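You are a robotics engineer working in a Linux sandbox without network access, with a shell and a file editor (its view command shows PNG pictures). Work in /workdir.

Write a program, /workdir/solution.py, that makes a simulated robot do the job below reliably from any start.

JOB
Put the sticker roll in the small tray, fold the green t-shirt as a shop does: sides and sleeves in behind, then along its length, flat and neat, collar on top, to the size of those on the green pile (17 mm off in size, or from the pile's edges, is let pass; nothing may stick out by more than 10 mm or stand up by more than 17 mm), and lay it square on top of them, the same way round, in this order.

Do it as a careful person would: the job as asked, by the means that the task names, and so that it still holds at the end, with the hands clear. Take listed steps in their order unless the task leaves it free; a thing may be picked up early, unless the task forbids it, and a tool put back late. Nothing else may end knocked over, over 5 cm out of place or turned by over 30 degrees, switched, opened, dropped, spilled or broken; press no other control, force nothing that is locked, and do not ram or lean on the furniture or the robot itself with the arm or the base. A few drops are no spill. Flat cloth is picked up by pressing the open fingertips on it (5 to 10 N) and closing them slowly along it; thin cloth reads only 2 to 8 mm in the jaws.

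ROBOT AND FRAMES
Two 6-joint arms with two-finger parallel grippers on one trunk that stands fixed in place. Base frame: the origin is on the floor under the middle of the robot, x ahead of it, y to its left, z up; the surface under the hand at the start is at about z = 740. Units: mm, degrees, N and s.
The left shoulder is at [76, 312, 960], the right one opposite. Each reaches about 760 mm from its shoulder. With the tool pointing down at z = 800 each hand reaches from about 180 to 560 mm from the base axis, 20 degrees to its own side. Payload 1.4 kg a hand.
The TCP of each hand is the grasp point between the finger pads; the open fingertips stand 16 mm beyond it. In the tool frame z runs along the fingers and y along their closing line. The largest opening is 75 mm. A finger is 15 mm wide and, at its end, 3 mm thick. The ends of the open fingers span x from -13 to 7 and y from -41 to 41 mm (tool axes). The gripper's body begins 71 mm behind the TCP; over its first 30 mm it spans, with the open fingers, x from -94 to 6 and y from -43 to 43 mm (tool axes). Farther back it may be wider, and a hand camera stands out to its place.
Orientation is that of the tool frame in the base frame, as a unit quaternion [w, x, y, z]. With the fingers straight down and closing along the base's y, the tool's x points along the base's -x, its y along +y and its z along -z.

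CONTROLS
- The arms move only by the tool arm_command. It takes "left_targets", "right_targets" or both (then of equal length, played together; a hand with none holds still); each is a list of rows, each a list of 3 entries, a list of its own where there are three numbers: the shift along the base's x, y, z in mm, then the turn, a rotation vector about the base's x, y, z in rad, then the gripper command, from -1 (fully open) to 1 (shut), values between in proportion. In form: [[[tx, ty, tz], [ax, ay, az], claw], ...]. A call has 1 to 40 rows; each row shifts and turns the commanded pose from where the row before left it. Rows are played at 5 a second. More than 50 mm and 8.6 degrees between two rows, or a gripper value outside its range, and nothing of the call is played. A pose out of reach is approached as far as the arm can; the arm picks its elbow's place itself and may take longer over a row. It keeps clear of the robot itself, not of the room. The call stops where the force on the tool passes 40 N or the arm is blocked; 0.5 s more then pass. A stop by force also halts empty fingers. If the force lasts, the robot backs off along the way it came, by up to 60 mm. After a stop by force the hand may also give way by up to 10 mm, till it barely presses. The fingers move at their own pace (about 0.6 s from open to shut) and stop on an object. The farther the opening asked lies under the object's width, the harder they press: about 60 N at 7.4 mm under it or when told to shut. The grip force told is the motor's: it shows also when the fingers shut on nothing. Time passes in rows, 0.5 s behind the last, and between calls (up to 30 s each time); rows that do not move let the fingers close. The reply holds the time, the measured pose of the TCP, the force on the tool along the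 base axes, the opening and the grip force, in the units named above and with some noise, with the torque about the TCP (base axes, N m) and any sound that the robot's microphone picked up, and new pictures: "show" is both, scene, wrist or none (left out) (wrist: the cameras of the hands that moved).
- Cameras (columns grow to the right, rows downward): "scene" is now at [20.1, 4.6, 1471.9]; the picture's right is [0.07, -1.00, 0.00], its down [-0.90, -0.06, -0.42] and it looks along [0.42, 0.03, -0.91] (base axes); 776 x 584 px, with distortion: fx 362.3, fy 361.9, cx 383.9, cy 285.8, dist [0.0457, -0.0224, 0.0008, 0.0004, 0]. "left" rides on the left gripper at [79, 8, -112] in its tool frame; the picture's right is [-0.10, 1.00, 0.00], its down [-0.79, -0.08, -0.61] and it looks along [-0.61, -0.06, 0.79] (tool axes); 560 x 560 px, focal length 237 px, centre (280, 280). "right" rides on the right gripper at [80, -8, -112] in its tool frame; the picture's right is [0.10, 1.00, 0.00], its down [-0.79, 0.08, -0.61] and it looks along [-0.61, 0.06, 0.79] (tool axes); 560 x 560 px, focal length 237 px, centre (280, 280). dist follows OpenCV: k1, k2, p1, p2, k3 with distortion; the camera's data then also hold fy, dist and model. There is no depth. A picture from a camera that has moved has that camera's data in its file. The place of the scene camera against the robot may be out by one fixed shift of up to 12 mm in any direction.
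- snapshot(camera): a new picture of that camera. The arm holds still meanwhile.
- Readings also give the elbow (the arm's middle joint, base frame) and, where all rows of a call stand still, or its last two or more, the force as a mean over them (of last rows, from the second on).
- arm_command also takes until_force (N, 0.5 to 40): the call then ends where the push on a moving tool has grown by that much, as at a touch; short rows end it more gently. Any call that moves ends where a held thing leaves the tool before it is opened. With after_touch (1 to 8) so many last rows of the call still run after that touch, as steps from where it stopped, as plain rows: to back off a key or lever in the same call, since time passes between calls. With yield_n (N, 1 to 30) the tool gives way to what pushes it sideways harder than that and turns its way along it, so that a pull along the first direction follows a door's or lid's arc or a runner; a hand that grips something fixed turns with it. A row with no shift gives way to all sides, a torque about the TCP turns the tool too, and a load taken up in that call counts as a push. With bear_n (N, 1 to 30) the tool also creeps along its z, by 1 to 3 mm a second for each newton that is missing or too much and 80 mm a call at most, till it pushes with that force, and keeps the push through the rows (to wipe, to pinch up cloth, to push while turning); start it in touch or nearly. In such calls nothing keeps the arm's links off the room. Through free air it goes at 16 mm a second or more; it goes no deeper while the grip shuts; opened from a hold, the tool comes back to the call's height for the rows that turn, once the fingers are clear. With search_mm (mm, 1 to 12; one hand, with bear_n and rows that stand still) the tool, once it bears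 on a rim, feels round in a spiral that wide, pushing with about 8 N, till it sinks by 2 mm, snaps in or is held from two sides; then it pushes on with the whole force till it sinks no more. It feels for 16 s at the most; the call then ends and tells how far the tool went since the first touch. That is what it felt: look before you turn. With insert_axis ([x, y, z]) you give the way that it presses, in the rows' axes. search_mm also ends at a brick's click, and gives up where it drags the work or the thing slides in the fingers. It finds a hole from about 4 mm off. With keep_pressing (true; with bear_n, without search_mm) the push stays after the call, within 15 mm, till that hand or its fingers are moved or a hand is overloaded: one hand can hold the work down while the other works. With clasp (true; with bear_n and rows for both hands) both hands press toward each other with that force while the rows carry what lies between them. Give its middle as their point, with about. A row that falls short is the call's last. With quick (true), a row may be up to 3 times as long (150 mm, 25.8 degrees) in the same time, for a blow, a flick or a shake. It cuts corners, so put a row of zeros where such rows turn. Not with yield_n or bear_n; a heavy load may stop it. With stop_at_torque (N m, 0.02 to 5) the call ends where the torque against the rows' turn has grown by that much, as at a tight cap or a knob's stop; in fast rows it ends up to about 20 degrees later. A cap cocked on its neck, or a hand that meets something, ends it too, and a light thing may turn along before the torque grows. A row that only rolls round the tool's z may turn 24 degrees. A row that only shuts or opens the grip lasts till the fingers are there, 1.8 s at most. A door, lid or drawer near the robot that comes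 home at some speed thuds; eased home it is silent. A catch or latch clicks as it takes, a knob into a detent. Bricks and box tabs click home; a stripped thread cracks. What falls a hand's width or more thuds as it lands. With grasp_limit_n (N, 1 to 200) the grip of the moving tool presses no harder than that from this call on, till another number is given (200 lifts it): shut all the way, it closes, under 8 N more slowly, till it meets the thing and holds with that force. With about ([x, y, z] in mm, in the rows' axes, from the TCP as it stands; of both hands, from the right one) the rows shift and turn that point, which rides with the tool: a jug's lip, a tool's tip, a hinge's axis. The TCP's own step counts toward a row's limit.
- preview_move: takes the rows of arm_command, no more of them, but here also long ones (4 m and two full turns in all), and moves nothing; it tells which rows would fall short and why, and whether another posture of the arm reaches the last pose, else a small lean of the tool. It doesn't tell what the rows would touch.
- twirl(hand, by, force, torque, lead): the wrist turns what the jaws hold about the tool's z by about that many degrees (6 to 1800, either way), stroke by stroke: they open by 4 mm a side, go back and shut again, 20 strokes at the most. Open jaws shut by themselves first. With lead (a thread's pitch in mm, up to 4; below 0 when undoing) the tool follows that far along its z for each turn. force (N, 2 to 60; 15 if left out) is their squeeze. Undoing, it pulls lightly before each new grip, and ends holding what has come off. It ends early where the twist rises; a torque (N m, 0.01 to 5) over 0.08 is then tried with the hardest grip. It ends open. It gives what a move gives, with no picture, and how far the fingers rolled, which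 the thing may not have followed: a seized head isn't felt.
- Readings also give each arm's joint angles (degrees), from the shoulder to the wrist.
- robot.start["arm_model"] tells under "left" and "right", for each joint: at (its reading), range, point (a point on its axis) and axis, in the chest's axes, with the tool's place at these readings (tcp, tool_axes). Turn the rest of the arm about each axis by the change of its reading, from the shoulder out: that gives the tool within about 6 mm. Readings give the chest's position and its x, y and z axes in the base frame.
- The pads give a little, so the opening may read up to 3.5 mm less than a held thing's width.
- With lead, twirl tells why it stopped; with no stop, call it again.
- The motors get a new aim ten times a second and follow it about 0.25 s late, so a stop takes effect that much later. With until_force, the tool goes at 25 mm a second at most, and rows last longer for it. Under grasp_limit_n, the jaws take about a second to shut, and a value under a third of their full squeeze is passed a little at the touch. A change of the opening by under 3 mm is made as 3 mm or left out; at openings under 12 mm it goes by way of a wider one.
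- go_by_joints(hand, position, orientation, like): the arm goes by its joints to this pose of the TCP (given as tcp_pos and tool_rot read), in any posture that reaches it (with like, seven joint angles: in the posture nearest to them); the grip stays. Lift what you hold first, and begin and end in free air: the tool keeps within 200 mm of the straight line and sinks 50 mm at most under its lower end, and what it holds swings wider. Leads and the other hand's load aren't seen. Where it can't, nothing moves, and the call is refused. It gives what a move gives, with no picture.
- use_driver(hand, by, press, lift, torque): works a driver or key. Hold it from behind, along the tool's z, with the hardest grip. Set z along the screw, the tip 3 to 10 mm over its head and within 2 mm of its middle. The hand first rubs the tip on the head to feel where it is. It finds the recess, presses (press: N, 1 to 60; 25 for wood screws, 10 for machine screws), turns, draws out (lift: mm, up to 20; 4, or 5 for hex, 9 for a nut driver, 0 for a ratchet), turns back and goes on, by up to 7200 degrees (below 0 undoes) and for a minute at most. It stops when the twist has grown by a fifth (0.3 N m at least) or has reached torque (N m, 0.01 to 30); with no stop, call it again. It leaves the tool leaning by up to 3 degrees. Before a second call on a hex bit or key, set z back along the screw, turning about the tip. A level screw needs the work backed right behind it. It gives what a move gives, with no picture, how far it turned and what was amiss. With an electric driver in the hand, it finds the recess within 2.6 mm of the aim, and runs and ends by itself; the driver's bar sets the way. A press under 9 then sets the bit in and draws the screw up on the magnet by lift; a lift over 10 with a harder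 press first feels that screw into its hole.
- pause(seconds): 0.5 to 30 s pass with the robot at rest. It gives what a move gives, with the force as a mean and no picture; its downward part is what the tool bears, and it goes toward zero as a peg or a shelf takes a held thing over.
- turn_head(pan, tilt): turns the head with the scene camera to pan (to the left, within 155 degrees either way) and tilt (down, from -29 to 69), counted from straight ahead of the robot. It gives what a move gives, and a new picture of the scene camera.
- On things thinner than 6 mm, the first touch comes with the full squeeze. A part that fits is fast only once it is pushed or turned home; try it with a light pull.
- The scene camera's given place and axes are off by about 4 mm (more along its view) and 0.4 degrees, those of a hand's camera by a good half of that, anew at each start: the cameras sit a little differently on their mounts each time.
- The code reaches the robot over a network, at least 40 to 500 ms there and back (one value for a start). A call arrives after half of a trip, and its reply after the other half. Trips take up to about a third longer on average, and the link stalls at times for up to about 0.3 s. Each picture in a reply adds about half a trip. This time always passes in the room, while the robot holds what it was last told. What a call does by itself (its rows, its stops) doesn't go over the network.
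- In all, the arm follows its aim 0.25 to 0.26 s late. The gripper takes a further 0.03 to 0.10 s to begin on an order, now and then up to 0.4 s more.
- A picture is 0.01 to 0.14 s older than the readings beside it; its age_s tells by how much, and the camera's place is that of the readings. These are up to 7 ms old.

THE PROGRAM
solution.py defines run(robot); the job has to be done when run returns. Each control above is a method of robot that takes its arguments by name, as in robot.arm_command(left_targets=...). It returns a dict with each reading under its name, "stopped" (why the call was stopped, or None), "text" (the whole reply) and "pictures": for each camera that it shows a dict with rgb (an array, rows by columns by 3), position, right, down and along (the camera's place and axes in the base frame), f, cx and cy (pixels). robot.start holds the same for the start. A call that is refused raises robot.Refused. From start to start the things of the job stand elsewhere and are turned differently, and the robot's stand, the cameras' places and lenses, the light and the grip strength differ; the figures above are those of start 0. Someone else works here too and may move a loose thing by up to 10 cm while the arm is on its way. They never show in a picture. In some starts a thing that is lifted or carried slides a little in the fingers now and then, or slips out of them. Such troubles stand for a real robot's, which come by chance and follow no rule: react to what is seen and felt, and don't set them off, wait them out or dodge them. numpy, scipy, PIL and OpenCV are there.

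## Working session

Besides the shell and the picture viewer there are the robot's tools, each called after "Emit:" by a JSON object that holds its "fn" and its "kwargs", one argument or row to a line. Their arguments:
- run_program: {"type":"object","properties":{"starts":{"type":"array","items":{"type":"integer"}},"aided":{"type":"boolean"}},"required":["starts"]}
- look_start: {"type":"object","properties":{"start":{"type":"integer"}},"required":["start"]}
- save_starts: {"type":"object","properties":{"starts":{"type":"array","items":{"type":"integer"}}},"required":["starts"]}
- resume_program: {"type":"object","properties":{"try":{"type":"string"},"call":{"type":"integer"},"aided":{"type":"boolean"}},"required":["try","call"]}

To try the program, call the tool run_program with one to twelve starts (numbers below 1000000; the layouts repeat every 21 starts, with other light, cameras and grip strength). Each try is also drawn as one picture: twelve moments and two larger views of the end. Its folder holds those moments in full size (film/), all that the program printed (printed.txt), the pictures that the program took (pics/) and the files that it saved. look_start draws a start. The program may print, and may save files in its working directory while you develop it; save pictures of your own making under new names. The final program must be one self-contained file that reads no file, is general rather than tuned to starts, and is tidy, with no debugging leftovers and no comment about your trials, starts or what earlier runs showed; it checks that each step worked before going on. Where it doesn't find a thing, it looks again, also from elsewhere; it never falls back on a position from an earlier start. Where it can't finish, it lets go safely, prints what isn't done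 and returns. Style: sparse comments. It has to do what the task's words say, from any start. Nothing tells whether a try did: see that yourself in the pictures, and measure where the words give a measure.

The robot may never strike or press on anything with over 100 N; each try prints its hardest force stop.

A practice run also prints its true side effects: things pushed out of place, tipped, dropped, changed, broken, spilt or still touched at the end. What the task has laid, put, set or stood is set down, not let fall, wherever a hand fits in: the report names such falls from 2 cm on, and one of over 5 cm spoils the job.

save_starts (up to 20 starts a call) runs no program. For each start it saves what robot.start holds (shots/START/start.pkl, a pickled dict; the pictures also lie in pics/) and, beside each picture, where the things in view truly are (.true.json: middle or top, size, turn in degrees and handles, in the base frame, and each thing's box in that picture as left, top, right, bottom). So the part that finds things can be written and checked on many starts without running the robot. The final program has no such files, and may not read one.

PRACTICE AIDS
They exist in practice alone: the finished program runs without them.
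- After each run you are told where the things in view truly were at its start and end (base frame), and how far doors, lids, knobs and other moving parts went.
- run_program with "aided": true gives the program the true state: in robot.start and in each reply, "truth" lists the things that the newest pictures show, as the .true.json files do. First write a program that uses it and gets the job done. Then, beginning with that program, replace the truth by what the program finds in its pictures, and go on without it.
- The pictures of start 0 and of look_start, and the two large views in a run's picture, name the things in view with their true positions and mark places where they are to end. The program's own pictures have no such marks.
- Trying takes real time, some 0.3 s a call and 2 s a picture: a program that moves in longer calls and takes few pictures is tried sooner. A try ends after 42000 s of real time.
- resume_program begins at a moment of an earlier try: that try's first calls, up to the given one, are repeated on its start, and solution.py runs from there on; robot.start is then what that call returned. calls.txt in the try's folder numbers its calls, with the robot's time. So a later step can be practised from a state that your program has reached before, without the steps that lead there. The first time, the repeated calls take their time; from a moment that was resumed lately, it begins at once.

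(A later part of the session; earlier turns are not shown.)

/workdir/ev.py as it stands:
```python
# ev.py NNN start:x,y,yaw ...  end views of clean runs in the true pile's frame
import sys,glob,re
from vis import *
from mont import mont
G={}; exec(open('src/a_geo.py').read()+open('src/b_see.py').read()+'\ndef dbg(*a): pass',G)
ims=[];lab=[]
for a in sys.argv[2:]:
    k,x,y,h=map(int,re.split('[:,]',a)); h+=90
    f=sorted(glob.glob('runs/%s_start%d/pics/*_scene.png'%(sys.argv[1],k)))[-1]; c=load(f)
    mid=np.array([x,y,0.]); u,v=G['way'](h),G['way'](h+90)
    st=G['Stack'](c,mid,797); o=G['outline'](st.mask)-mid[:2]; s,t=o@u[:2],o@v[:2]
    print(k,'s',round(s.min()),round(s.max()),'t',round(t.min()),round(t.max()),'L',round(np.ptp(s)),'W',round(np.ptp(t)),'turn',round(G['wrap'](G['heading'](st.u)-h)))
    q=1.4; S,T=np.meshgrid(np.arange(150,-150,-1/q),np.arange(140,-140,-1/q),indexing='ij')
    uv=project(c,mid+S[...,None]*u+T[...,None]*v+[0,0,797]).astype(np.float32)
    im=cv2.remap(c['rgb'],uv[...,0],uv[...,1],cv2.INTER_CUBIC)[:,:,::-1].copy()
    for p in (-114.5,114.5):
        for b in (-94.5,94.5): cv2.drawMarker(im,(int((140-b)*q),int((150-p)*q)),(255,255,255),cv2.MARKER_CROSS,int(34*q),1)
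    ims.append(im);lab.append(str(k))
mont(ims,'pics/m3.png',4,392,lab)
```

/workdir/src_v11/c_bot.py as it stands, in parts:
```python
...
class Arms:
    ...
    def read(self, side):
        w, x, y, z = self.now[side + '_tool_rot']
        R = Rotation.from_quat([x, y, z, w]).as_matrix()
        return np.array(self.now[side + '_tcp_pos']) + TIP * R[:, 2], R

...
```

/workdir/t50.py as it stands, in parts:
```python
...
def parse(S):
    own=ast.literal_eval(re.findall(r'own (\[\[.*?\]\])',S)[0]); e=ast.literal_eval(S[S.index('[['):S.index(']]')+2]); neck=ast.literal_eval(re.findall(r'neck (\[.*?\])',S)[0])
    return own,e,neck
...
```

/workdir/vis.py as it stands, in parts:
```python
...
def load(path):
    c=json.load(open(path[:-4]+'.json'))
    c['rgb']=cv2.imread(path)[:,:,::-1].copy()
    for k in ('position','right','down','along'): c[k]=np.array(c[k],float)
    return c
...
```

Emit:
{"fn": "run_program", "kwargs": {
  "starts": [95,96,97,98,99,100,101,102,103,104,105,114]
}}

```text
start 95: the program ran to its end; ended at 319 s after 258 calls; force stops 0; side effects: none; picture: runs/045_start95/film.png
truly, at the start (base frame, mm): sticker roll middle [457.0, 261.0, 754.0], turned -150.0 degrees; green t-shirt middle [438.0, -67.0, 742.0], its own corners (two of the hem, then the upper outer ends) [[587.0, 177.0, 742.0], [255.0, 152.0, 742.0], [195.0, -200.0, 743.0], [698.0, -162.0, 743.0]], the middle of its top edge [453.0, -269.0, 742.0], 100% lying open; folded green t-shirt middle [423.0, -410.0, 771.0], turned -95.0 degrees; folded green t-shirt middle [421.0, -412.0, 750.0], turned -98.0 degrees; small tray middle [637.0, -403.0, 751.0], turned 180.0 degrees; footstool leg middle [625.0, 568.0, 619.0], turned -180.0 degrees
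truly, at the end (base frame, mm): sticker roll middle [636.0, -402.0, 758.0], turned 130.0 degrees; prize dish top [637.0, -403.0, 744.0], turned 180.0 degrees; green t-shirt middle [402.0, -397.0, 793.0], its own corners (two of the hem, then the upper outer ends) [[496.0, -363.0, 783.0], [483.0, -439.0, 785.0], [464.0, -364.0, 801.0], [455.0, -439.0, 801.0]], the middle of its top edge [503.0, -415.0, 783.0], 28% lying open; folded green t-shirt middle [415.0, -400.0, 771.0], turned -98.0 degrees; folded green t-shirt middle [416.0, -406.0, 750.0], turned -98.0 degrees
Done.

start 96: the program ran to its end; ended at 396 s after 306 calls; force stops 0; side effects: none; picture: runs/045_start96/film.png
truly, at the start (base frame, mm): sticker roll middle [368.0, 304.0, 754.0], turned 178.0 degrees; prize dish top [658.0, -322.0, 744.0], turned -177.0 degrees; green t-shirt middle [437.0, 30.0, 742.0], its own corners (two of the hem, then the upper outer ends) [[572.0, 281.0, 742.0], [242.0, 238.0, 742.0], [202.0, -117.0, 743.0], [702.0, -52.0, 743.0]], the middle of its top edge [463.0, -171.0, 742.0], 100% lying open; folded green t-shirt middle [448.0, -333.0, 771.0], turned -85.0 degrees; folded green t-shirt middle [446.0, -329.0, 750.0], turned -87.0 degrees; small tray middle [658.0, -322.0, 751.0], turned -177.0 degrees
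truly, at the end (base frame, mm): sticker roll middle [668.0, -319.0, 758.0], turned 98.0 degrees; prize dish top [658.0, -322.0, 744.0], turned -177.0 degrees; green t-shirt middle [437.0, -335.0, 792.0], its own corners (two of the hem, then the upper outer ends) [[536.0, -241.0, 787.0], [541.0, -358.0, 786.0], [493.0, -287.0, 788.0], [471.0, -383.0, 796.0]], the middle of its top edge [536.0, -339.0, 786.0], 28% lying open; folded green t-shirt middle [438.0, -337.0, 771.0], turned -87.0 degrees; folded green t-shirt middle [439.0, -331.0, 750.0], turned -87.0 degrees
Not done in full: the shirt lies on the pile, but seems 20 mm off its size or edges.

start 97: the program ran to its end; ended at 354 s after 256 calls; force stops 0; side effects: none; picture: runs/045_start97/film.png
truly, at the start (base frame, mm): sticker roll middle [349.0, 299.0, 754.0], turned -109.0 degrees; prize dish top [639.0, -322.0, 744.0], turned -177.0 degrees; green t-shirt middle [421.0, 31.0, 742.0], its own corners (two of the hem, then the upper outer ends) [[559.0, 281.0, 742.0], [228.0, 241.0, 742.0], [184.0, -113.0, 743.0], [686.0, -53.0, 743.0]], the middle of its top edge [446.0, -171.0, 742.0], 100% lying open; folded green t-shirt middle [437.0, -323.0, 771.0], turned -86.0 degrees; folded green t-shirt middle [435.0, -319.0, 750.0], turned -89.0 degrees; small tray middle [639.0, -322.0, 751.0], turned -177.0 degrees
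truly, at the end (base frame, mm): sticker roll middle [639.0, -324.0, 758.0], turned 172.0 degrees; prize dish top [639.0, -322.0, 744.0], turned -177.0 degrees; green t-shirt middle [418.0, -316.0, 792.0], its own corners (two of the hem, then the upper outer ends) [[515.0, -260.0, 786.0], [495.0, -348.0, 791.0], [476.0, -269.0, 792.0], [467.0, -358.0, 795.0]], the middle of its top edge [530.0, -318.0, 783.0], 27% lying open; folded green t-shirt middle [428.0, -319.0, 771.0], turned -89.0 degrees; folded green t-shirt middle [431.0, -317.0, 750.0], turned -90.0 degrees
Done.

start 98: the program ran to its end; ended at 327 s after 256 calls; force stops 0; side effects: none; picture: runs/045_start98/film.png
truly, at the start (base frame, mm): sticker roll middle [501.0, 201.0, 754.0], turned -74.0 degrees; prize dish top [650.0, -519.0, 744.0], turned 174.0 degrees; green t-shirt middle [487.0, -137.0, 742.0], its own corners (two of the hem, then the upper outer ends) [[661.0, 90.0, 742.0], [328.0, 100.0, 742.0], [232.0, -244.0, 743.0], [736.0, -259.0, 743.0]], the middle of its top edge [481.0, -339.0, 742.0], 100% lying open; folded green t-shirt middle [446.0, -491.0, 771.0], turned -96.0 degrees; folded green t-shirt middle [445.0, -489.0, 750.0], turned -99.0 degrees
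truly, at the end (base frame, mm): sticker roll middle [675.0, -518.0, 758.0], turned 168.0 degrees; prize dish top [666.0, -516.0, 744.0], turned 175.0 degrees; green t-shirt middle [428.0, -483.0, 793.0], its own corners (two of the hem, then the upper outer ends) [[515.0, -462.0, 786.0], [519.0, -521.0, 789.0], [503.0, -457.0, 800.0], [476.0, -529.0, 797.0]], the middle of its top edge [524.0, -482.0, 784.0], 27% lying open; folded green t-shirt middle [438.0, -486.0, 771.0], turned -94.0 degrees; folded green t-shirt middle [439.0, -484.0, 750.0], turned -96.0 degrees
Done.

start 99: the program ran to its end; ended at 359 s after 265 calls; force stops 0; side effects: none; picture: runs/045_start99/film.png
truly, at the start (base frame, mm): sticker roll middle [477.0, 339.0, 754.0], turned 177.0 degrees; prize dish top [601.0, -375.0, 744.0], turned 168.0 degrees; green t-shirt middle [447.0, 44.0, 742.0], its own corners (two of the hem, then the upper outer ends) [[618.0, 272.0, 742.0], [285.0, 279.0, 742.0], [192.0, -66.0, 743.0], [697.0, -76.0, 743.0]], the middle of its top edge [443.0, -159.0, 742.0], 100% lying open; folded green t-shirt middle [394.0, -313.0, 771.0], turned -96.0 degrees; folded green t-shirt middle [392.0, -311.0, 750.0], turned -98.0 degrees; small tray middle [601.0, -375.0, 751.0], turned 168.0 degrees
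truly, at the end (base frame, mm): sticker roll middle [602.0, -375.0, 758.0], turned 83.0 degrees; prize dish top [601.0, -375.0, 744.0], turned 168.0 degrees; green t-shirt middle [382.0, -317.0, 792.0], its own corners (two of the hem, then the upper outer ends) [[484.0, -260.0, 786.0], [481.0, -348.0, 788.0], [420.0, -238.0, 794.0], [418.0, -376.0, 795.0]], the middle of its top edge [490.0, -305.0, 783.0], 26% lying open; folded green t-shirt middle [394.0, -317.0, 771.0], turned -92.0 degrees; folded green t-shirt middle [397.0, -312.0, 750.0], turned -93.0 degrees; small tray middle [601.0, -375.0, 751.0], turned 168.0 degrees
Done.

start 100: the program ran to its end; ended at 315 s after 258 calls; force stops 0; side effects: none; picture: runs/045_start100/film.png
truly, at the start (base frame, mm): sticker roll middle [454.0, 322.0, 754.0], turned 3.0 degrees; prize dish top [642.0, -268.0, 744.0], turned -175.0 degrees; green t-shirt middle [418.0, 40.0, 742.0], its own corners (two of the hem, then the upper outer ends) [[548.0, 294.0, 742.0], [219.0, 243.0, 742.0], [186.0, -112.0, 743.0], [685.0, -35.0, 743.0]], the middle of its top edge [449.0, -161.0, 742.0], 100% lying open; folded green t-shirt middle [430.0, -314.0, 771.0], turned -75.0 degrees; folded green t-shirt middle [429.0, -305.0, 750.0], turned -78.0 degrees
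truly, at the end (base frame, mm): sticker roll middle [640.0, -270.0, 758.0], turned -76.0 degrees; prize dish top [642.0, -268.0, 744.0], turned -175.0 degrees; green t-shirt middle [418.0, -314.0, 793.0], its own corners (two of the hem, then the upper outer ends) [[503.0, -275.0, 793.0], [512.0, -323.0, 787.0], [447.0, -229.0, 792.0], [468.0, -351.0, 795.0]], the middle of its top edge [524.0, -297.0, 783.0], 25% lying open; folded green t-shirt middle [425.0, -315.0, 771.0], turned -78.0 degrees; folded green t-shirt middle [427.0, -309.0, 750.0], turned -79.0 degrees
Done.

start 101: the program ran to its end; ended at 315 s after 254 calls; force stops 0; side effects: none; picture: runs/045_start101/film.png
truly, at the start (base frame, mm): sticker roll middle [498.0, 348.0, 754.0], turned -116.0 degrees; prize dish top [597.0, -317.0, 744.0], turned 174.0 degrees; green t-shirt middle [438.0, 66.0, 742.0], its own corners (two of the hem, then the upper outer ends) [[613.0, 291.0, 742.0], [280.0, 304.0, 742.0], [181.0, -39.0, 743.0], [685.0, -59.0, 743.0]], the middle of its top edge [430.0, -137.0, 742.0], 100% lying open; folded green t-shirt middle [383.0, -299.0, 771.0], turned -109.0 degrees; folded green t-shirt middle [382.0, -298.0, 750.0], turned -112.0 degrees; small tray middle [597.0, -317.0, 751.0], turned 174.0 degrees
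truly, at the end (base frame, mm): sticker roll middle [594.0, -317.0, 758.0], turned 162.0 degrees; prize dish top [597.0, -317.0, 744.0], turned 174.0 degrees; green t-shirt middle [372.0, -283.0, 792.0], its own corners (two of the hem, then the upper outer ends) [[474.0, -250.0, 786.0], [445.0, -323.0, 787.0], [443.0, -235.0, 792.0], [397.0, -351.0, 795.0]], the middle of its top edge [480.0, -320.0, 783.0], 28% lying open; folded green t-shirt middle [384.0, -289.0, 771.0], turned -108.0 degrees; folded green t-shirt middle [384.0, -295.0, 750.0], turned -109.0 degrees
Done.

start 102: the program ran to its end; ended at 353 s after 262 calls; force stops 0; side effects: none; picture: runs/045_start102/film.png
truly, at the start (base frame, mm): sticker roll middle [405.0, 351.0, 754.0], turned -90.0 degrees; prize dish top [640.0, -318.0, 744.0], turned -173.0 degrees; green t-shirt middle [412.0, 42.0, 742.0], its own corners (two of the hem, then the upper outer ends) [[540.0, 297.0, 742.0], [211.0, 245.0, 742.0], [181.0, -111.0, 743.0], [679.0, -32.0, 743.0]], the middle of its top edge [444.0, -158.0, 742.0], 100% lying open; folded green t-shirt middle [433.0, -318.0, 771.0], turned -79.0 degrees; folded green t-shirt middle [433.0, -311.0, 750.0], turned -81.0 degrees; small tray middle [640.0, -318.0, 751.0], turned -173.0 degrees
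truly, at the end (base frame, mm): sticker roll middle [645.0, -321.0, 758.0], turned 177.0 degrees; prize dish top [640.0, -318.0, 744.0], turned -173.0 degrees; green t-shirt middle [419.0, -320.0, 793.0], its own corners (two of the hem, then the upper outer ends) [[523.0, -263.0, 786.0], [505.0, -319.0, 789.0], [462.0, -251.0, 796.0], [461.0, -372.0, 795.0]], the middle of its top edge [520.0, -318.0, 784.0], 25% lying open; folded green t-shirt middle [426.0, -322.0, 771.0], turned -79.0 degrees; folded green t-shirt middle [426.0, -321.0, 750.0], turned -85.0 degrees
Done.

start 103: the program ran to its end; ended at 380 s after 277 calls; force stops 0; side effects: none; picture: runs/045_start103/film.png
truly, at the start (base frame, mm): sticker roll middle [358.0, 362.0, 754.0], turned -148.0 degrees; prize dish top [657.0, -238.0, 744.0], turned -175.0 degrees; green t-shirt middle [427.0, 90.0, 742.0], its own corners (two of the hem, then the upper outer ends) [[555.0, 346.0, 742.0], [226.0, 293.0, 742.0], [196.0, -63.0, 743.0], [694.0, 17.0, 743.0]], the middle of its top edge [459.0, -110.0, 742.0], 100% lying open; folded green t-shirt middle [462.0, -289.0, 771.0], turned -82.0 degrees; folded green t-shirt middle [461.0, -284.0, 750.0], turned -84.0 degrees; small tray middle [657.0, -238.0, 751.0], turned -175.0 degrees
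truly, at the end (base frame, mm): sticker roll middle [657.0, -238.0, 758.0], turned 129.0 degrees; prize dish top [657.0, -238.0, 744.0], turned -175.0 degrees; green t-shirt middle [449.0, -283.0, 792.0], its own corners (two of the hem, then the upper outer ends) [[517.0, -231.0, 791.0], [544.0, -291.0, 785.0], [489.0, -214.0, 793.0], [521.0, -298.0, 798.0]], the middle of its top edge [555.0, -246.0, 783.0], 28% lying open; folded green t-shirt middle [459.0, -282.0, 771.0], turned -74.0 degrees; folded green t-shirt middle [463.0, -276.0, 750.0], turned -76.0 degrees
Trying again: the roll slipped out of the fingers.
Done.

start 104: the program ran to its end; ended at 423 s after 256 calls; force stops 0; side effects: none; picture: runs/045_start104/film.png
truly, at the start (base frame, mm): sticker roll middle [454.0, 275.0, 754.0], turned 110.0 degrees; prize dish top [615.0, -391.0, 744.0], turned -180.0 degrees; green t-shirt middle [422.0, -35.0, 742.0], its own corners (two of the hem, then the upper outer ends) [[576.0, 206.0, 742.0], [244.0, 188.0, 742.0], [177.0, -163.0, 743.0], [681.0, -135.0, 743.0]], the middle of its top edge [433.0, -237.0, 742.0], 100% lying open; folded green t-shirt middle [411.0, -398.0, 771.0], turned -85.0 degrees; folded green t-shirt middle [411.0, -391.0, 750.0], turned -88.0 degrees; small tray middle [615.0, -391.0, 751.0], turned -180.0 degrees
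truly, at the end (base frame, mm): sticker roll middle [619.0, -392.0, 758.0], turned 13.0 degrees; prize dish top [615.0, -391.0, 744.0], turned -180.0 degrees; green t-shirt middle [393.0, -399.0, 792.0], its own corners (two of the hem, then the upper outer ends) [[496.0, -364.0, 787.0], [496.0, -435.0, 791.0], [444.0, -345.0, 791.0], [435.0, -452.0, 795.0]], the middle of its top edge [502.0, -401.0, 786.0], 26% lying open; folded green t-shirt middle [405.0, -397.0, 771.0], turned -90.0 degrees; folded green t-shirt middle [406.0, -394.0, 750.0], turned -91.0 degrees
Done.

start 105: the program ran to its end; ended at 424 s after 256 calls; force stops 0; side effects: none; picture: runs/045_start105/film.png
truly, at the start (base frame, mm): sticker roll middle [529.0, 326.0, 754.0], turned 89.0 degrees; green t-shirt middle [449.0, 52.0, 742.0], its own corners (two of the hem, then the upper outer ends) [[615.0, 283.0, 742.0], [282.0, 283.0, 742.0], [196.0, -63.0, 743.0], [701.0, -63.0, 743.0]], the middle of its top edge [448.0, -151.0, 742.0], 100% lying open; folded green t-shirt middle [395.0, -293.0, 771.0], turned -88.0 degrees; folded green t-shirt middle [396.0, -287.0, 750.0], turned -91.0 degrees; small tray middle [611.0, -279.0, 751.0], turned 167.0 degrees
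truly, at the end (base frame, mm): sticker roll middle [616.0, -278.0, 758.0], turned 13.0 degrees; prize dish top [611.0, -279.0, 744.0], turned 167.0 degrees; green t-shirt middle [385.0, -284.0, 794.0], its own corners (two of the hem, then the upper outer ends) [[473.0, -245.0, 788.0], [484.0, -297.0, 788.0], [426.0, -217.0, 793.0], [440.0, -332.0, 799.0]], the middle of its top edge [487.0, -286.0, 783.0], 25% lying open; folded green t-shirt middle [391.0, -282.0, 771.0], turned -85.0 degrees; folded green t-shirt middle [396.0, -278.0, 750.0], turned -87.0 degrees
Done.

start 114: the program ran to its end; ended at 316 s after 254 calls; force stops 0; side effects: none; picture: runs/045_start114/film.png
truly, at the start (base frame, mm): sticker roll middle [525.0, 240.0, 754.0], turned -62.0 degrees; green t-shirt middle [422.0, -74.0, 742.0], its own corners (two of the hem, then the upper outer ends) [[554.0, 179.0, 742.0], [224.0, 132.0, 742.0], [188.0, -223.0, 743.0], [688.0, -152.0, 743.0]], the middle of its top edge [450.0, -275.0, 742.0], 100% lying open; folded green t-shirt middle [437.0, -443.0, 771.0], turned -81.0 degrees; folded green t-shirt middle [437.0, -437.0, 750.0], turned -84.0 degrees; footstool leg middle [567.0, 572.0, 619.0], turned -176.0 degrees
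truly, at the end (base frame, mm): sticker roll middle [645.0, -427.0, 758.0], turned -133.0 degrees; prize dish top [646.0, -423.0, 744.0], turned -176.0 degrees; green t-shirt middle [413.0, -440.0, 792.0], its own corners (two of the hem, then the upper outer ends) [[505.0, -419.0, 793.0], [493.0, -461.0, 790.0], [469.0, -383.0, 791.0], [468.0, -489.0, 795.0]], the middle of its top edge [526.0, -433.0, 783.0], 27% lying open; folded green t-shirt middle [428.0, -441.0, 771.0], turned -84.0 degrees; folded green t-shirt middle [430.0, -439.0, 750.0], turned -85.0 degrees
Done.
```

```bash
cd /workdir; sed -i "s/mont(ims,'pics\/m3.png',4,392,lab)/mont(ims,'pics\/m3.png',4,340,lab)/" ev.py; python3 ev.py 045 95:415,-400,-98 96:438,-337,-87 97:428,-319,-89 98:438,-486,-94 99:394,-317,-92 100:425,-315,-78 101:384,-289,-108 102:426,-322,-79 103:459,-282,-74 104:405,-397,-90 105:391,-282,-85 114:428,-441,-84
```

```text
95 s -123 101 t -100 99 L 224 W 199 turn -1
96 s -107 115 t -101 115 L 222 W 216 turn 0
97 s -119 114 t -98 101 L 233 W 199 turn -1
98 s -129 93 t -95 100 L 222 W 194 turn -1
99 s -111 120 t -89 98 L 231 W 187 turn 5
100 s -112 115 t -100 82 L 227 W 181 turn -1
101 s -115 109 t -93 86 L 224 W 179 turn 2
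102 s -107 126 t -95 93 L 233 W 188 turn -6
103 s -121 101 t -83 113 L 222 W 197 turn 4
104 s -127 114 t -93 92 L 241 W 185 turn -2
105 s -104 115 t -104 77 L 219 W 181 turn 0
114 s -140 101 t -106 84 L 241 W 190 turn -4
```

View /workdir/pics/m3.png

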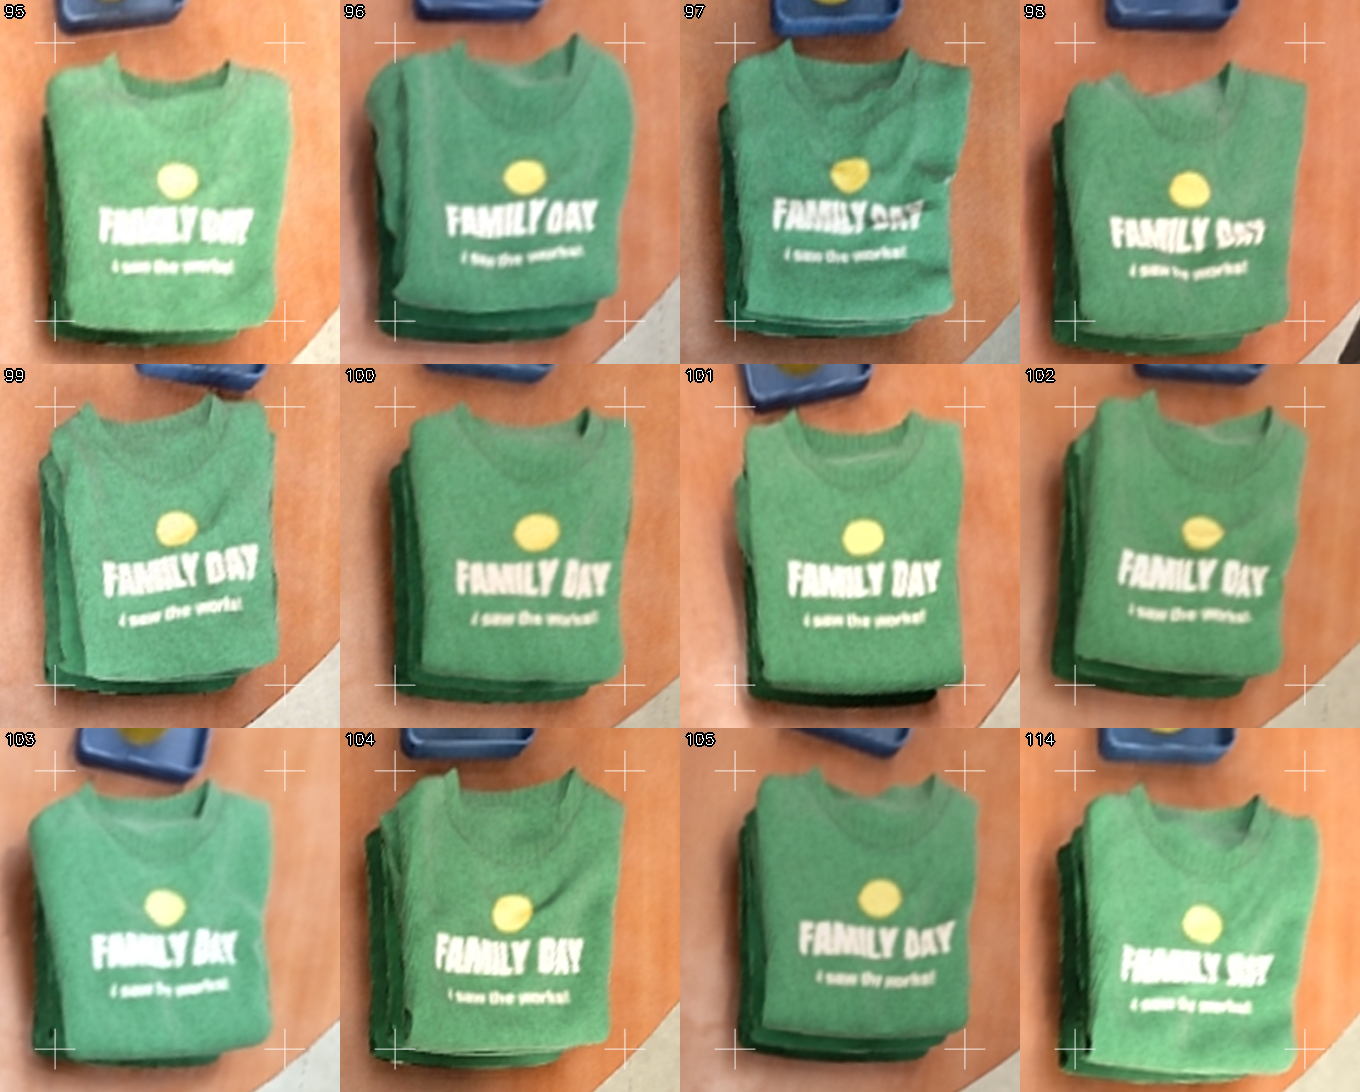

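```bash
cd /workdir; cat > ev2.py <<'EOF'
# ev2.py NNN start:x0,y0,x,y,yaw ...  edges beyond the true pile's, camera offset taken from the pile at the start
import sys,glob,re
from vis import *
G={}; exec(open('src/a_geo.py').read()+open('src/b_see.py').read()+'\ndef dbg(*a): pass',G)
for a in sys.argv[2:]:
    k,x0,y0,x,y,h=map(int,re.split('[:,]',a)); h+=90
    F=sorted(glob.glob('runs/%s_start%d/pics/*_scene.png'%(sys.argv[1],k)))
    off=G['Stack'](load(F[2]),np.array([x0,y0,0.])).middle[:2]-(x0,y0)
    mid=np.array([x,y])+off; u,v=G['way'](h),G['way'](h+90)
    o=G['outline'](G['Stack'](load(F[-1]),mid,794).mask)-mid; s,t=o@u[:2],o@v[:2]
    b=np.array([-s.min()-114.5,s.max()-114.5,-t.min()-94.5,t.max()-94.5])-(10.7,-6.3,5.4,0)
    print(k,'cam',off.round(),'fold,collar,right,left',b.round(),'dL %d dW %d'%(round(b[:2].sum()),round(b[2:].sum())))
EOF
python3 ev2.py 045 95:423,-410,415,-400,-98 96:448,-333,438,-337,-87 97:437,-323,428,-319,-89 98:446,-491,438,-486,-94 99:394,-313,394,-317,-92 100:430,-314,425,-315,-78 101:383,-299,384,-289,-108 102:433,-318,426,-322,-79 103:462,-289,459,-282,-74 104:411,-398,405,-397,-90 105:395,-293,391,-282,-85 114:437,-443,428,-441,-84; for k in 96 98; do ls runs/045_start$k/pics | grep png | sed 's/_\(.\).*png/\1/' | tr '\n' ' '; echo; done; sed -n 36,58p runs/045_start98/calls.txt | grep -v preview | cut -c1-90
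```

```text
95 cam [0. 0.] fold,collar,right,left [-4. -5.  2.  4.] dL -9 dW 6
96 cam [2. 2.] fold,collar,right,left [-18.   8.   5.  18.] dL -10 dW 23
97 cam [3. 3.] fold,collar,right,left [-3.  5.  3.  3.] dL 1 dW 6
98 cam [-7.  4.] fold,collar,right,left [-5. -5.  1.  1.] dL -10 dW 1
99 cam [13.  2.] fold,collar,right,left [-3.  1. -8.  0.] dL -1 dW -7
100 cam [  4. -11.] fold,collar,right,left [-12.   6.  -9.  -3.] dL -6 dW -12
101 cam [ 1. -4.] fold,collar,right,left [-10.   1.  -9.  -5.] dL -9 dW -14
102 cam [10.  4.] fold,collar,right,left [-8.  9. -1. -4.] dL 0 dW -6
103 cam [-5. 10.] fold,collar,right,left [-8. -3. -4.  7.] dL -11 dW 3
104 cam [3. 8.] fold,collar,right,left [  4.   4.   3. -12.] dL 9 dW -8
105 cam [ 6. -8.] fold,collar,right,left [-17.   3.  -3. -10.] dL -14 dW -13
114 cam [-14.  -7.] fold,collar,right,left [-1. 10.  2. -7.] dL 9 dW -4
000l 000r 000s 005s 006s 008l 010l 015l 021l 030s 032r 034r 039r 044r 049r 058s 059s 063l 063r 063s 065l 065r 065s 087s 091l 091r 091s 093l 093r 093s 122s 123s 125r 125s 135s 136s 137s 141l 141r 141s 143l 143r 143s 153l 153r 153s 155l 155r 155s 184s 188s 194s 283s 320s 321s 323r 323s 332s 333s 
000l 000r 000s 003s 004s 006l 008l 013l 019l 029s 031r 033r 038r 044r 048r 057s 058s 062l 062r 062s 064l 064r 064s 086s 090l 090r 090s 092l 092r 092s 113s 114s 116r 116s 126s 127s 128s 132l 132r 132s 134l 134r 134s 144l 144r 144s 146l 146r 146s 175s 179s 269s 270s 272r 272s 281s 282s 
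36 42.5 s arm_command
37 42.6 s snapshot
39 44.3 s arm_command
41 46.2 s arm_command
42 47.2 s arm_command
44 48.7 s arm_command
46 49.7 s arm_command
48 52.4 s arm_command
49 52.5 s snapshot
50 53.4 s snapshot
52 58.0 s arm_command
54 59.3 s arm_command
56 60.8 s arm_command
58 62.2 s arm_command
```

```bash
cd /workdir && cmp solution.py /tmp/solution_v11.py && echo same && wc -l solution.py && python3 -c "import ast;ast.parse(open('solution.py').read());print('ok')" && grep -nE "open\(|imwrite|truth|pickle|np\.load|np\.save|DEBUG" solution.py; ls runs | tail -15; cat runs/045_start98/printed.txt; echo ----; cat runs/045_start96/printed.txt; ls runs/045_start98/pics | head -40
```

```text
same
1367 solution.py
ok
044_start86
044_start93
044_start94
045_start100
045_start101
045_start102
045_start103
045_start104
045_start105
045_start114
045_start95
045_start96
045_start97
045_start98
045_start99
Done.
----
Not done in full: the shirt lies on the pile, but seems 20 mm off its size or edges.
000_left.json
000_left.png
000_right.json
000_right.png
000_scene.json
000_scene.png
003_scene.json
003_scene.png
004_scene.json
004_scene.png
006_left.json
006_left.png
008_left.json
008_left.png
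013_left.json
013_left.png
019_left.json
019_left.png
029_scene.json
029_scene.png
031_right.json
031_right.png
033_right.json
033_right.png
038_right.json
038_right.png
044_right.json
044_right.png
048_right.json
048_right.png
057_scene.json
057_scene.png
058_scene.json
058_scene.png
062_left.json
062_left.png
062_right.json
062_right.png
062_scene.json
062_scene.png
```

```bash
cd /workdir && sed -n 1,480p solution.py
```

```text
"""Puts the sticker roll in the tray, folds the green t-shirt and lays it on the green pile. Units: mm, degrees, N."""
import math
import re

import cv2
import numpy as np
from scipy import ndimage as ndi
from scipy.optimize import least_squares
from scipy.spatial.transform import Rotation

SIDES = ('left', 'right')
UP = np.array([0.0, 0.0, 1.0])
TABLE = 740.0
CLOTH = TABLE + 3
TIP = 16.0
PILE_LENGTH, PILE_WIDTH, PILE_TOP = 229.0, 189.0, TABLE + 42
TOLERANCE = 17.0
SHOULDER = {'left': np.array([60.0, 300.0, 960.0]), 'right': np.array([60.0, -300.0, 960.0])}
FRICTION = np.radians([0.28, 0.62, 0.57, 0.45, 0.43, 0.37])


class Failed(Exception):
    pass


class Missed(Failed):
    """A step was broken off before it had changed anything, and can be begun anew."""


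# ---------------------------------------------------------------- geometry

def vec(*a):
    return np.array(a, float)


def unit(v):
    return np.asarray(v, float) / np.linalg.norm(v)


def at(p, z):
    return vec(p[0], p[1], z)


def way(deg):
    return vec(np.cos(np.radians(deg)), np.sin(np.radians(deg)), 0)


def heading(v):
    return float(np.degrees(np.arctan2(v[1], v[0])))


def wrap(deg, period=360.0):
    return (deg + period / 2) % period - period / 2


def spin(rotvec):
    return cv2.Rodrigues(np.asarray(rotvec, float))[0]


def tool(towards, pitch=0.0, roll=0.0):
    """Fingers down, camera side at heading `towards`. Pitch leans the wrist to the camera side,
    roll tips the hand about that heading."""
    x = way(towards)
    down = np.stack([x, np.cross(-UP, x), -UP], 1)
    return spin(x * np.radians(roll)) @ down @ spin([0, -np.radians(pitch), 0])


def turn_between(R, R0):
    return cv2.Rodrigues(R @ R0.T)[0].ravel()


def as_read(tip, R, error):
    return tip - error[:3], spin(-error[3:]) @ R


# Balls that stand for fingers, gripper, wrist, forearm and camera.
RADII = vec(20, 32, 40, 42, 38, 40, 41, 38, 55, 42, 42, 42, 42, 18)


def arm_shape(side, tip, R):
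    """Room left to each limit of the arm, about in degrees, and the middles of its balls."""
    x, z = R[:, 0], R[:, 2]
    wrist = tip - 44 * x - (166.3 + TIP) * z
    w = wrist - SHOULDER[side]
    r = math.hypot(w[0], w[1])
    e, n = vec(w[0] / r, w[1] / r, 0), vec(-w[1] / r, w[0] / r, 0)
    pitch = math.atan2(z @ e, -z[2])
    f, o = e * math.sin(pitch) - UP * math.cos(pitch), e * math.cos(pitch) + UP * math.sin(pitch)
    roll = math.atan2(o @ R[:, 1], -o @ x)
    r, h = r - 74 * math.sin(pitch) - 20, w[2] + 74 * math.cos(pitch)
    span = math.hypot(r, h)
    bend = math.acos(max(-1, min(1, (span ** 2 - 264.0 ** 2 - 252.2 ** 2) / (2 * 264.0 * 252.2))))
    shoulder = math.atan2(r, h) - math.atan2(252.2 * math.sin(bend), 264.0 + 252.2 * math.cos(bend))
    room = vec((514 - span) / 1.5, 158 - math.degrees(bend), 88 - abs(166.2 - math.degrees(pitch + shoulder + bend)),
               75 - abs(math.degrees(math.asin(z @ n))), 120 - abs(math.degrees(roll)), 85 - abs(heading(e)))
    knuckle, back = wrist - 74 * f, -(e * math.sin(shoulder + bend) + UP * math.cos(shoulder + bend))
    balls = [*(wrist + a * x + b * z for a, b in ((42, 165), (30, 122), (22, 82), (-22, 82), (0, 38), (0, 0))),
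             wrist + 61 * o + 5 * f, wrist + 55 * o - 40 * f,
             *(knuckle + d * back for d in (0, 60, 120, 180, 240)),
             wrist + 123 * x + 54 * z]
    return room, np.array(balls)


def joint_motions(side, tip, R):
    """Shift and turn of the fingertips for one radian of each joint."""
    balls = arm_shape(side, tip, R)[1]
    wrist, knuckle = balls[5], balls[8]
    e = unit(at(wrist - SHOULDER[side], 0))
    n = np.cross(UP, e)
    joints = [(UP, SHOULDER[side]), (n, SHOULDER[side] + 20 * e), (n, knuckle + 252.2 * unit(balls[9] - knuckle)),
              (n, knuckle), (np.cross(n, unit(wrist - knuckle)), wrist), (R[:, 2], wrist)]
    return np.array([np.r_[np.cross(axis, tip - p), axis] for axis, p in joints]).T


def give(side, tip, R, force):
    """Shift and turn by which the soft joints give way when the fingertips press down with this force."""
    J = joint_motions(side, tip, R)
    torque = J[2] * force / 1000
    return J @ (np.repeat([0.011, 0.06], 3) * np.sign(torque) * np.maximum(np.abs(torque) - 0.3, 0))


class Calibration:
    """Estimates, from the hand cameras' views, how the fingertips truly lie against their readings:
    an offset at each joint and camera mount, and a shift, turn and scale of the scene camera's map."""

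    def __init__(self):
        arm = [1.5, 1.5, 1.5, 2, 2, 2] + [2] * 3 + [0.3] * 3
        self.normal = np.diag(1 / vec(*arm, *arm, 8, 8, 3, 0.4, 0.8, 0.3, 0.3) ** 2)
        self.evidence = np.zeros(31)
        self.state = np.zeros(31)

    def design(self, side, tip, R, mount):
        A, i, lever = np.zeros((6, 31)), 12 * SIDES.index(side), tip - vec(420, -50, TABLE)
        A[:, i:i + 6] = np.radians(joint_motions(side, tip, R))
        if mount:
            A[:3, i + 6:i + 9], A[3:, i + 9:i + 12] = R, np.radians(R)
        A[:3, 24:27], A[:3, 28] = np.eye(3), lever / 100
        A[:, [27, 29, 30]] = np.radians([np.r_[np.cross(axis, lever), axis] for axis in (UP, way(0), way(90))]).T
        return A

    def error(self, side, tip, R, mount=False):
        return self.design(side, tip, R, mount) @ self.state

    def add(self, side, tip, R, M, y, mount=True):
        """Takes in equations M @ error = y of unit spread."""
        A = M @ self.design(side, tip, R, mount)
        slack = np.diag(np.repeat([1.5, np.radians(0.4)], 3) ** 2)
        weighted = A.T @ np.linalg.inv(np.eye(len(M)) + M @ slack @ M.T)
        self.normal += weighted @ A
        self.evidence += weighted @ y
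        self.state = np.linalg.solve(self.normal, self.evidence)


def shortfalls(poses, errors, blocks, spare):
    """The room that the poses lack at the joints, the table, the blocks on it, the robot's deck and each other."""
    short, both = [], []
    for side, (tip, R) in poses.items():
        room, c = arm_shape(side, *as_read(tip, R, errors[side]))
        deck = np.hypot(np.maximum(c[:, 0] - 168, 0), np.maximum(c[:, 2] - 862, 0)) - RADII
        above = (c[:, 2] + errors[side][2] - RADII - TABLE)[2:]
        short += [spare - room, spare - deck / 1.5, (10 + spare - above) / 2]
        true = tip + (c - tip + errors[side][:3]) @ spin(errors[side][3:]).T
        both.append([c, true])
        for top, u, length, width in blocks:
            d = true[2:] - top
            outside = np.maximum([np.abs(d @ u) - length / 2, np.abs(d @ np.cross(UP, u)) - width / 2, d[:, 2]], 0)
            short.append(spare + 2 - (np.linalg.norm(outside, axis=0) - RADII[2:]) / 1.5)
    if len(both) == 2:
        gaps = np.min([np.linalg.norm(a[:, None] - b, axis=2) for a, b in zip(*both)], 0) - RADII[:, None] - RADII
        short.append(spare + 2 - gaps[1:].ravel() / 1.5)
    return np.maximum(np.concatenate(short), 0)


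def fit_hands(tips, wanted, errors, blocks, before=None, level=False, spare=8.0, firm=1.0):
    """Orientations near the wanted ones that the arms can take.
    With level, the two fingertips of a hand stay at one height; firm weighs the turns about the tool's axes."""
    sides = list(tips)
    before = before or wanted

    def poses(x):
        return {s: (tips[s], spin(np.radians(x[3 * i:3 * i + 3])) @ before[s]) for i, s in enumerate(sides)}

    def cost(x):
        p = poses(x - 100)
        off = [firm * np.degrees(turn_between(p[s][1], wanted[s]) @ wanted[s]) for s in sides]
        tilt = [1000 * level * p[s][1][2, 1] for s in sides]
        return np.concatenate(off + [0.3 * (x - 100), 8 * shortfalls(p, errors, blocks, spare), tilt])

    return poses(least_squares(cost, np.full(3 * len(sides), 100.0), diff_step=1e-4, ftol=1e-3, max_nfev=30).x - 100)


def project(cam, P):
    d = np.asarray(P, np.float32) - np.float32(cam['position'])
    z = np.maximum(d @ np.float32(cam['along']), 1.0)
    x, y = d @ np.float32(cam['right']) / z, d @ np.float32(cam['down']) / z
    if cam.get('dist') is not None:
        k1, k2, p1, p2, k3 = map(float, cam['dist'])
        r = np.minimum(x * x + y * y, 2.5)
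        s = 1 + r * (k1 + r * (k2 + r * k3))
        x, y = x * s + 2 * p1 * x * y + p2 * (r + 2 * x * x), y * s + p1 * (r + 2 * y * y) + 2 * p2 * x * y
    return np.stack([cam['f'] * x + cam['cx'], cam.get('fy', cam['f']) * y + cam['cy']], -1).astype(np.float32)


def rays(cam, uv):
    uv = np.asarray(uv, float).reshape(-1, 1, 2)
    K = np.array([[cam['f'], 0, cam['cx']], [0, cam.get('fy', cam['f']), cam['cy']], [0, 0, 1]], float)
    dist = np.zeros(5) if cam.get('dist') is None else np.asarray(cam['dist'], float)
    xy = cv2.undistortPoints(uv, K, dist).reshape(-1, 2)
    return xy[:, :1] * cam['right'] + xy[:, 1:] * cam['down'] + cam['along']


def onto(origin, directions, z):
    return origin + directions * ((z - origin[2]) / np.minimum(directions[:, 2], -1e-3))[:, None]


# ---------------------------------------------------------------- seeing

GRID = vec(120, -760)
GRID_SHAPE = (760, 1420)


def top_view(cam, z, corner=GRID, shape=GRID_SHAPE):
    """The picture as it falls on the level plane at z, 1 mm a pixel; rows are x, columns y."""
    P = np.empty((*shape, 3), np.float32)
    P[..., 0] = corner[0] + np.arange(shape[0])[:, None]
    P[..., 1] = corner[1] + np.arange(shape[1])
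    P[..., 2] = z
    uv = project(cam, P)
    return cv2.remap(np.ascontiguousarray(cam['rgb']), uv[..., 0], uv[..., 1], cv2.INTER_CUBIC)


def disc(r):
    return cv2.getStructuringElement(cv2.MORPH_ELLIPSE, (2 * r + 1, 2 * r + 1))


def grow(mask, r):
    op = cv2.dilate if r > 0 else cv2.erode
    return op(mask.astype(np.uint8), disc(abs(r))).astype(bool)


def opened(mask, r):
    return grow(grow(mask, -r), r)


def filled(mask):
    out = np.zeros(mask.shape, np.uint8)
    cv2.drawContours(out, cv2.findContours(mask.astype(np.uint8), cv2.RETR_EXTERNAL, cv2.CHAIN_APPROX_NONE)[0], -1, 1, -1)
    return out.astype(bool)


def hull(mask):
    corners = cv2.convexHull(cv2.findNonZero(mask.astype(np.uint8)))
    return cv2.fillConvexPoly(np.zeros(mask.shape, np.uint8), corners, 1).astype(bool)


def blobs(mask, least):
    n, labels, stats, _ = cv2.connectedComponentsWithStats(mask.astype(np.uint8), connectivity=4)
    order = sorted(range(1, n), key=lambda i: -stats[i, cv2.CC_STAT_AREA])
    return [labels == i for i in order if stats[i, cv2.CC_STAT_AREA] >= least]


def largest(mask, least, name):
    found = blobs(mask, least)
    if not found:
        raise Failed(f'{name} does not show')
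    return filled(found[0])


def points(mask):
    return np.argwhere(mask) + GRID


def outline(mask):
    return points(mask & ~grow(mask, -1))


class Colours:
    def __init__(self, rgb, blur=0.7):
        r, g, b = cv2.split(cv2.GaussianBlur(rgb.astype(np.float32), (0, 0), blur))
        self.light = (r + g + b) / 3
        self.hue = (g - r) / (g + r + 20)
        self.green = (self.hue > 0.09) & (g > 1.04 * b)
        self.wood = (self.hue < -0.075) & (r > 1.25 * b) & (g < 0.84 * r)
        self.gold = (g - b) * ((g > 0.8 * r) & (r > 0.85 * g))
        self.blue = (b > 1.17 * r + 5) & (b > g)

    def cloth(self):
        """Green cloth, its edge taken half way between its colour and the table's."""
        core = opened(self.green, 2)
        if core.sum() < 200:
            return core
        around = grow(core, 12) & self.wood
        outside = np.median(self.hue[around]) if around.any() else -0.15
        return grow(core, 3) & (self.hue > (np.median(self.hue[core]) + outside) / 2) & (core | grow(self.wood, 6))


class Layout:
    """The green things on the table, from a picture of the scene camera."""

    def __init__(self, cam, z=CLOTH):
        self.cam = cam
        self.z = z
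        self.rgb = top_view(cam, z)
        self.colours = Colours(self.rgb, 1.0)
        green = filled(self.colours.cloth())
        near_wood = grow(opened(self.colours.wood, 3), 8)
        self.parts = []
        for core in blobs(opened(green, 8), 12000):
            part = green & grow(core, 14)
            if (near_wood & part & ~grow(part, -1)).sum() > 250:
                self.parts.append(part)

    def nearest(self, p):
        if not self.parts:
            raise Failed('no green cloth is in view')
        return min(self.parts, key=lambda m: np.linalg.norm(points(m)[::20].mean(0) - p[:2]))

    def table(self):
        """Distance field of the table's top."""
        top = grow(grow(self.colours.wood | self.colours.green, 5), -5)
        return distance_field(largest(opened(top, 10), 100000, 'the table'))

    def emblem(self, part):
        """Middle of the yellow spot on the chest, if it shows."""
        gold = self.colours.gold * grow(hull(part), -10) * ~grow(self.colours.wood, 3)
        smooth = cv2.GaussianBlur(gold, (0, 0), 7)
        if smooth.max() < 24:
            return None
        return points(grow(smooth > 0.9 * smooth.max(), 18) & (gold > 0.6 * smooth.max())).mean(0)


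def vacated(cam, mask, z):
    """Whether bare table shows where this cloth was lying."""
    colours = Colours(top_view(cam, z))
    table = colours.wood & grow(mask, 60)
    bare = table & (colours.light > 0.6 * np.median(colours.light[table]))
    bare &= colours.hue < 0.7 * np.median(colours.hue[table])
    return (opened(bare, 2) & grow(mask, -8)).sum() > 1200


def distance_field(mask):
    m = mask.astype(np.uint8)
    d = cv2.distanceTransform(1 - m, cv2.DIST_L2, 5) - cv2.distanceTransform(m, cv2.DIST_L2, 5)
    return cv2.GaussianBlur(d - 0.5 * np.sign(d), (0, 0), 1.5)


def sample(field, P):
    return ndi.map_coordinates(field, (P[:, :2] - GRID).T, output=float, order=1, mode='nearest')


def cloth_edge(cam):
    """Pixels where green cloth borders on the table."""
    c = Colours(cam['rgb'])
    cloth = c.cloth()
    edge = cloth & ~grow(cloth, -1) & grow(opened(c.wood, 2), 4)
    edge[:3], edge[-3:], edge[:, :3], edge[:, -3:] = False, False, False, False
    v, u = np.nonzero(edge)
    gv, gu = np.gradient(cv2.GaussianBlur(cloth.astype(np.float32), (0, 0), 1.5))
    n = np.stack([gu[v, u], gv[v, u]], 1)
    return np.stack([u, v], 1) - 0.5 * n / (np.linalg.norm(n, axis=1, keepdims=True) + 1e-9)


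def moved(cam, pivot, x):
    R = spin(x[3:])
    axes = {k: R @ cam[k] for k in ('right', 'down', 'along')}
    return dict(cam, position=pivot + x[:3] + R @ (cam['position'] - pivot), **axes)


def fit_outline(cam, pivot, guess, field, z, thick):
    """The hand's error that lays its camera's cloth edges on the known outline, as equations M @ error = y."""
    uv = cloth_edge(cam)
    if len(uv) <= 100:
        return None
    view = rays(cam, uv[::max(1, len(uv) // 900)])
    scale = np.repeat([10.0, np.radians(3)], 3)

    def ground(x):
        eye = moved(cam, pivot, x)['position']
        P = onto(eye, view @ spin(x[3:]).T, z)
        return P, P - eye

    x = np.array(guess, float)
    for gate in (28, 12, 5):
        P, sight = ground(x)
        far = np.linalg.norm(sight, axis=1)
        use = (np.abs(sample(field, P)) < gate * np.maximum(1, far / 300)) & (far < 480)
        if thick:
            # Seen across the cloth, a thick edge hides the table behind it.
            use &= sample(field, P + 4 * sight / -sight[:, 2:]) - sample(field, P) < 1.5
        if use.sum() < 80:
            return None
        weight = 1 / np.maximum(1, (far[use] / 220) ** 2)
        fit = least_squares(lambda y: np.r_[sample(field, ground((y - 10) * scale)[0][use]) * weight,
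                                            0.5 * gate * (y - 10 - guess / scale)],
                            x / scale + 10, diff_step=1e-3, loss='cauchy', f_scale=gate / 4, max_nfev=20)
        x = (fit.x - 10) * scale
    misfit = np.median(np.abs(fit.fun[:-6]))
    if misfit > 1.5 or np.abs((x - guess) / scale).max() > 3.2:
        return None
    M = np.linalg.qr(fit.jac[:-6] / scale, mode='r') / (20 if thick else 5)
    return M, M @ x


class Print:
    """The print on a shirt, as the scene camera sees it on the plane at z."""

    def __init__(self, cam, part, z):
        red = top_view(cam, z)[..., 0].astype(np.float32)
        inner = grow(part, -12)
        ink = inner & (red > np.median(red[inner]) + 50)
        if ink.sum() < 300:
            raise Failed('the print on a shirt does not show')
        near = grow(ink, 14) & inner
        cells = np.argwhere(near)
        (i0, j0), (i1, j1) = cells.min(0), cells.max(0) + 1
        self.patch = np.where(near, red, np.median(red[inner]))[i0:i1, j0:j1].astype(np.float32)
        self.corner = GRID + (i0, j0)
        self.middle = at(points(ink).mean(0), z)

    def offset(self, cam, reach):
        """How far from its known place the print appears in this picture, if it shows."""
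        shape = np.add(self.patch.shape, 2 * reach)
        red = top_view(cam, self.middle[2], self.corner - reach, shape)[..., 0].astype(np.float32)
        score = cv2.matchTemplate(red, self.patch, cv2.TM_CCOEFF_NORMED)
        best = np.unravel_index(score.argmax(), score.shape)
        if score.max() < 0.7:
            return None
        return at(np.subtract(ndi.center_of_mass(np.maximum(score - score.max() + 0.05, 0)), reach), 0)

    def fit(self, cam, pivot, guess, sigma):
        """The line of sight to the print, as equations M @ error = y."""
        cam = moved(cam, pivot, guess)
        offset = self.offset(cam, 35)
        if offset is None:
            return None
        sight = unit(self.middle - cam['position'])
        across = (np.eye(3) - np.outer(sight, sight)) / sigma
        M = across @ np.c_[np.eye(3), np.cross(np.eye(3), self.middle - pivot).T]
        return M, M @ guess - across @ offset


def fit_line(s, t):
    """t = a + b s, without heed to strays."""
    if len(s) < 20:
        raise Failed('an edge of the cloth does not show')
    keep = np.ones(len(s), bool)
    for _ in range(4):
        b, a = np.polyfit(s[keep], t[keep], 1)
        err = np.abs(t - a - b * s)
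        keep = err < max(1.5, 2.5 * np.median(err))
    return a, b


class Shirt:
    """Frame on the lying shirt: s runs from the hem to the collar, t across, to the left of that."""

    def __init__(self, layout, part, along=None):
        self.mask, self.table = part, layout.table()
        self.field, self.z = distance_field(part), layout.z
        self.print = Print(layout.cam, part, layout.z)
        edge = outline(part)
        self.spot = layout.emblem(part)
        if self.spot is None:
            raise Failed("the shirt's print does not show")
        middle = points(part)[::10].mean(0)
        angle = heading(self.spot - middle) if along is None else heading(along)
        # The hem and the sides of the lower body give the direction.
        lower = edge[(edge - middle) @ way(angle)[:2] < 20]
        tries = angle + np.arange(-25, 25, 0.5)
        angle = max(tries, key=lambda a: sum((np.bincount(((lower @ way(a + k)[:2] + 2000) / 3).astype(int)) ** 2).sum()
                                             for k in (0, 90)))
        for _ in range(2):
            self.u = way(angle)
            self.v = way(angle + 90)
            s, t = (edge - middle) @ self.u[:2], (edge - middle) @ self.v[:2]
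            start, self.length = np.percentile(s, 2), s.max()
            body = (s > start + 15) & (s < start + 0.5 * (self.length - start))
            mid = (t[body].min() + t[body].max()) / 2
            lines = [fit_line(s[body & half], t[body & half]) for half in (t < mid, t > mid)]
            angle += np.degrees(np.mean([b for _, b in lines]))
```

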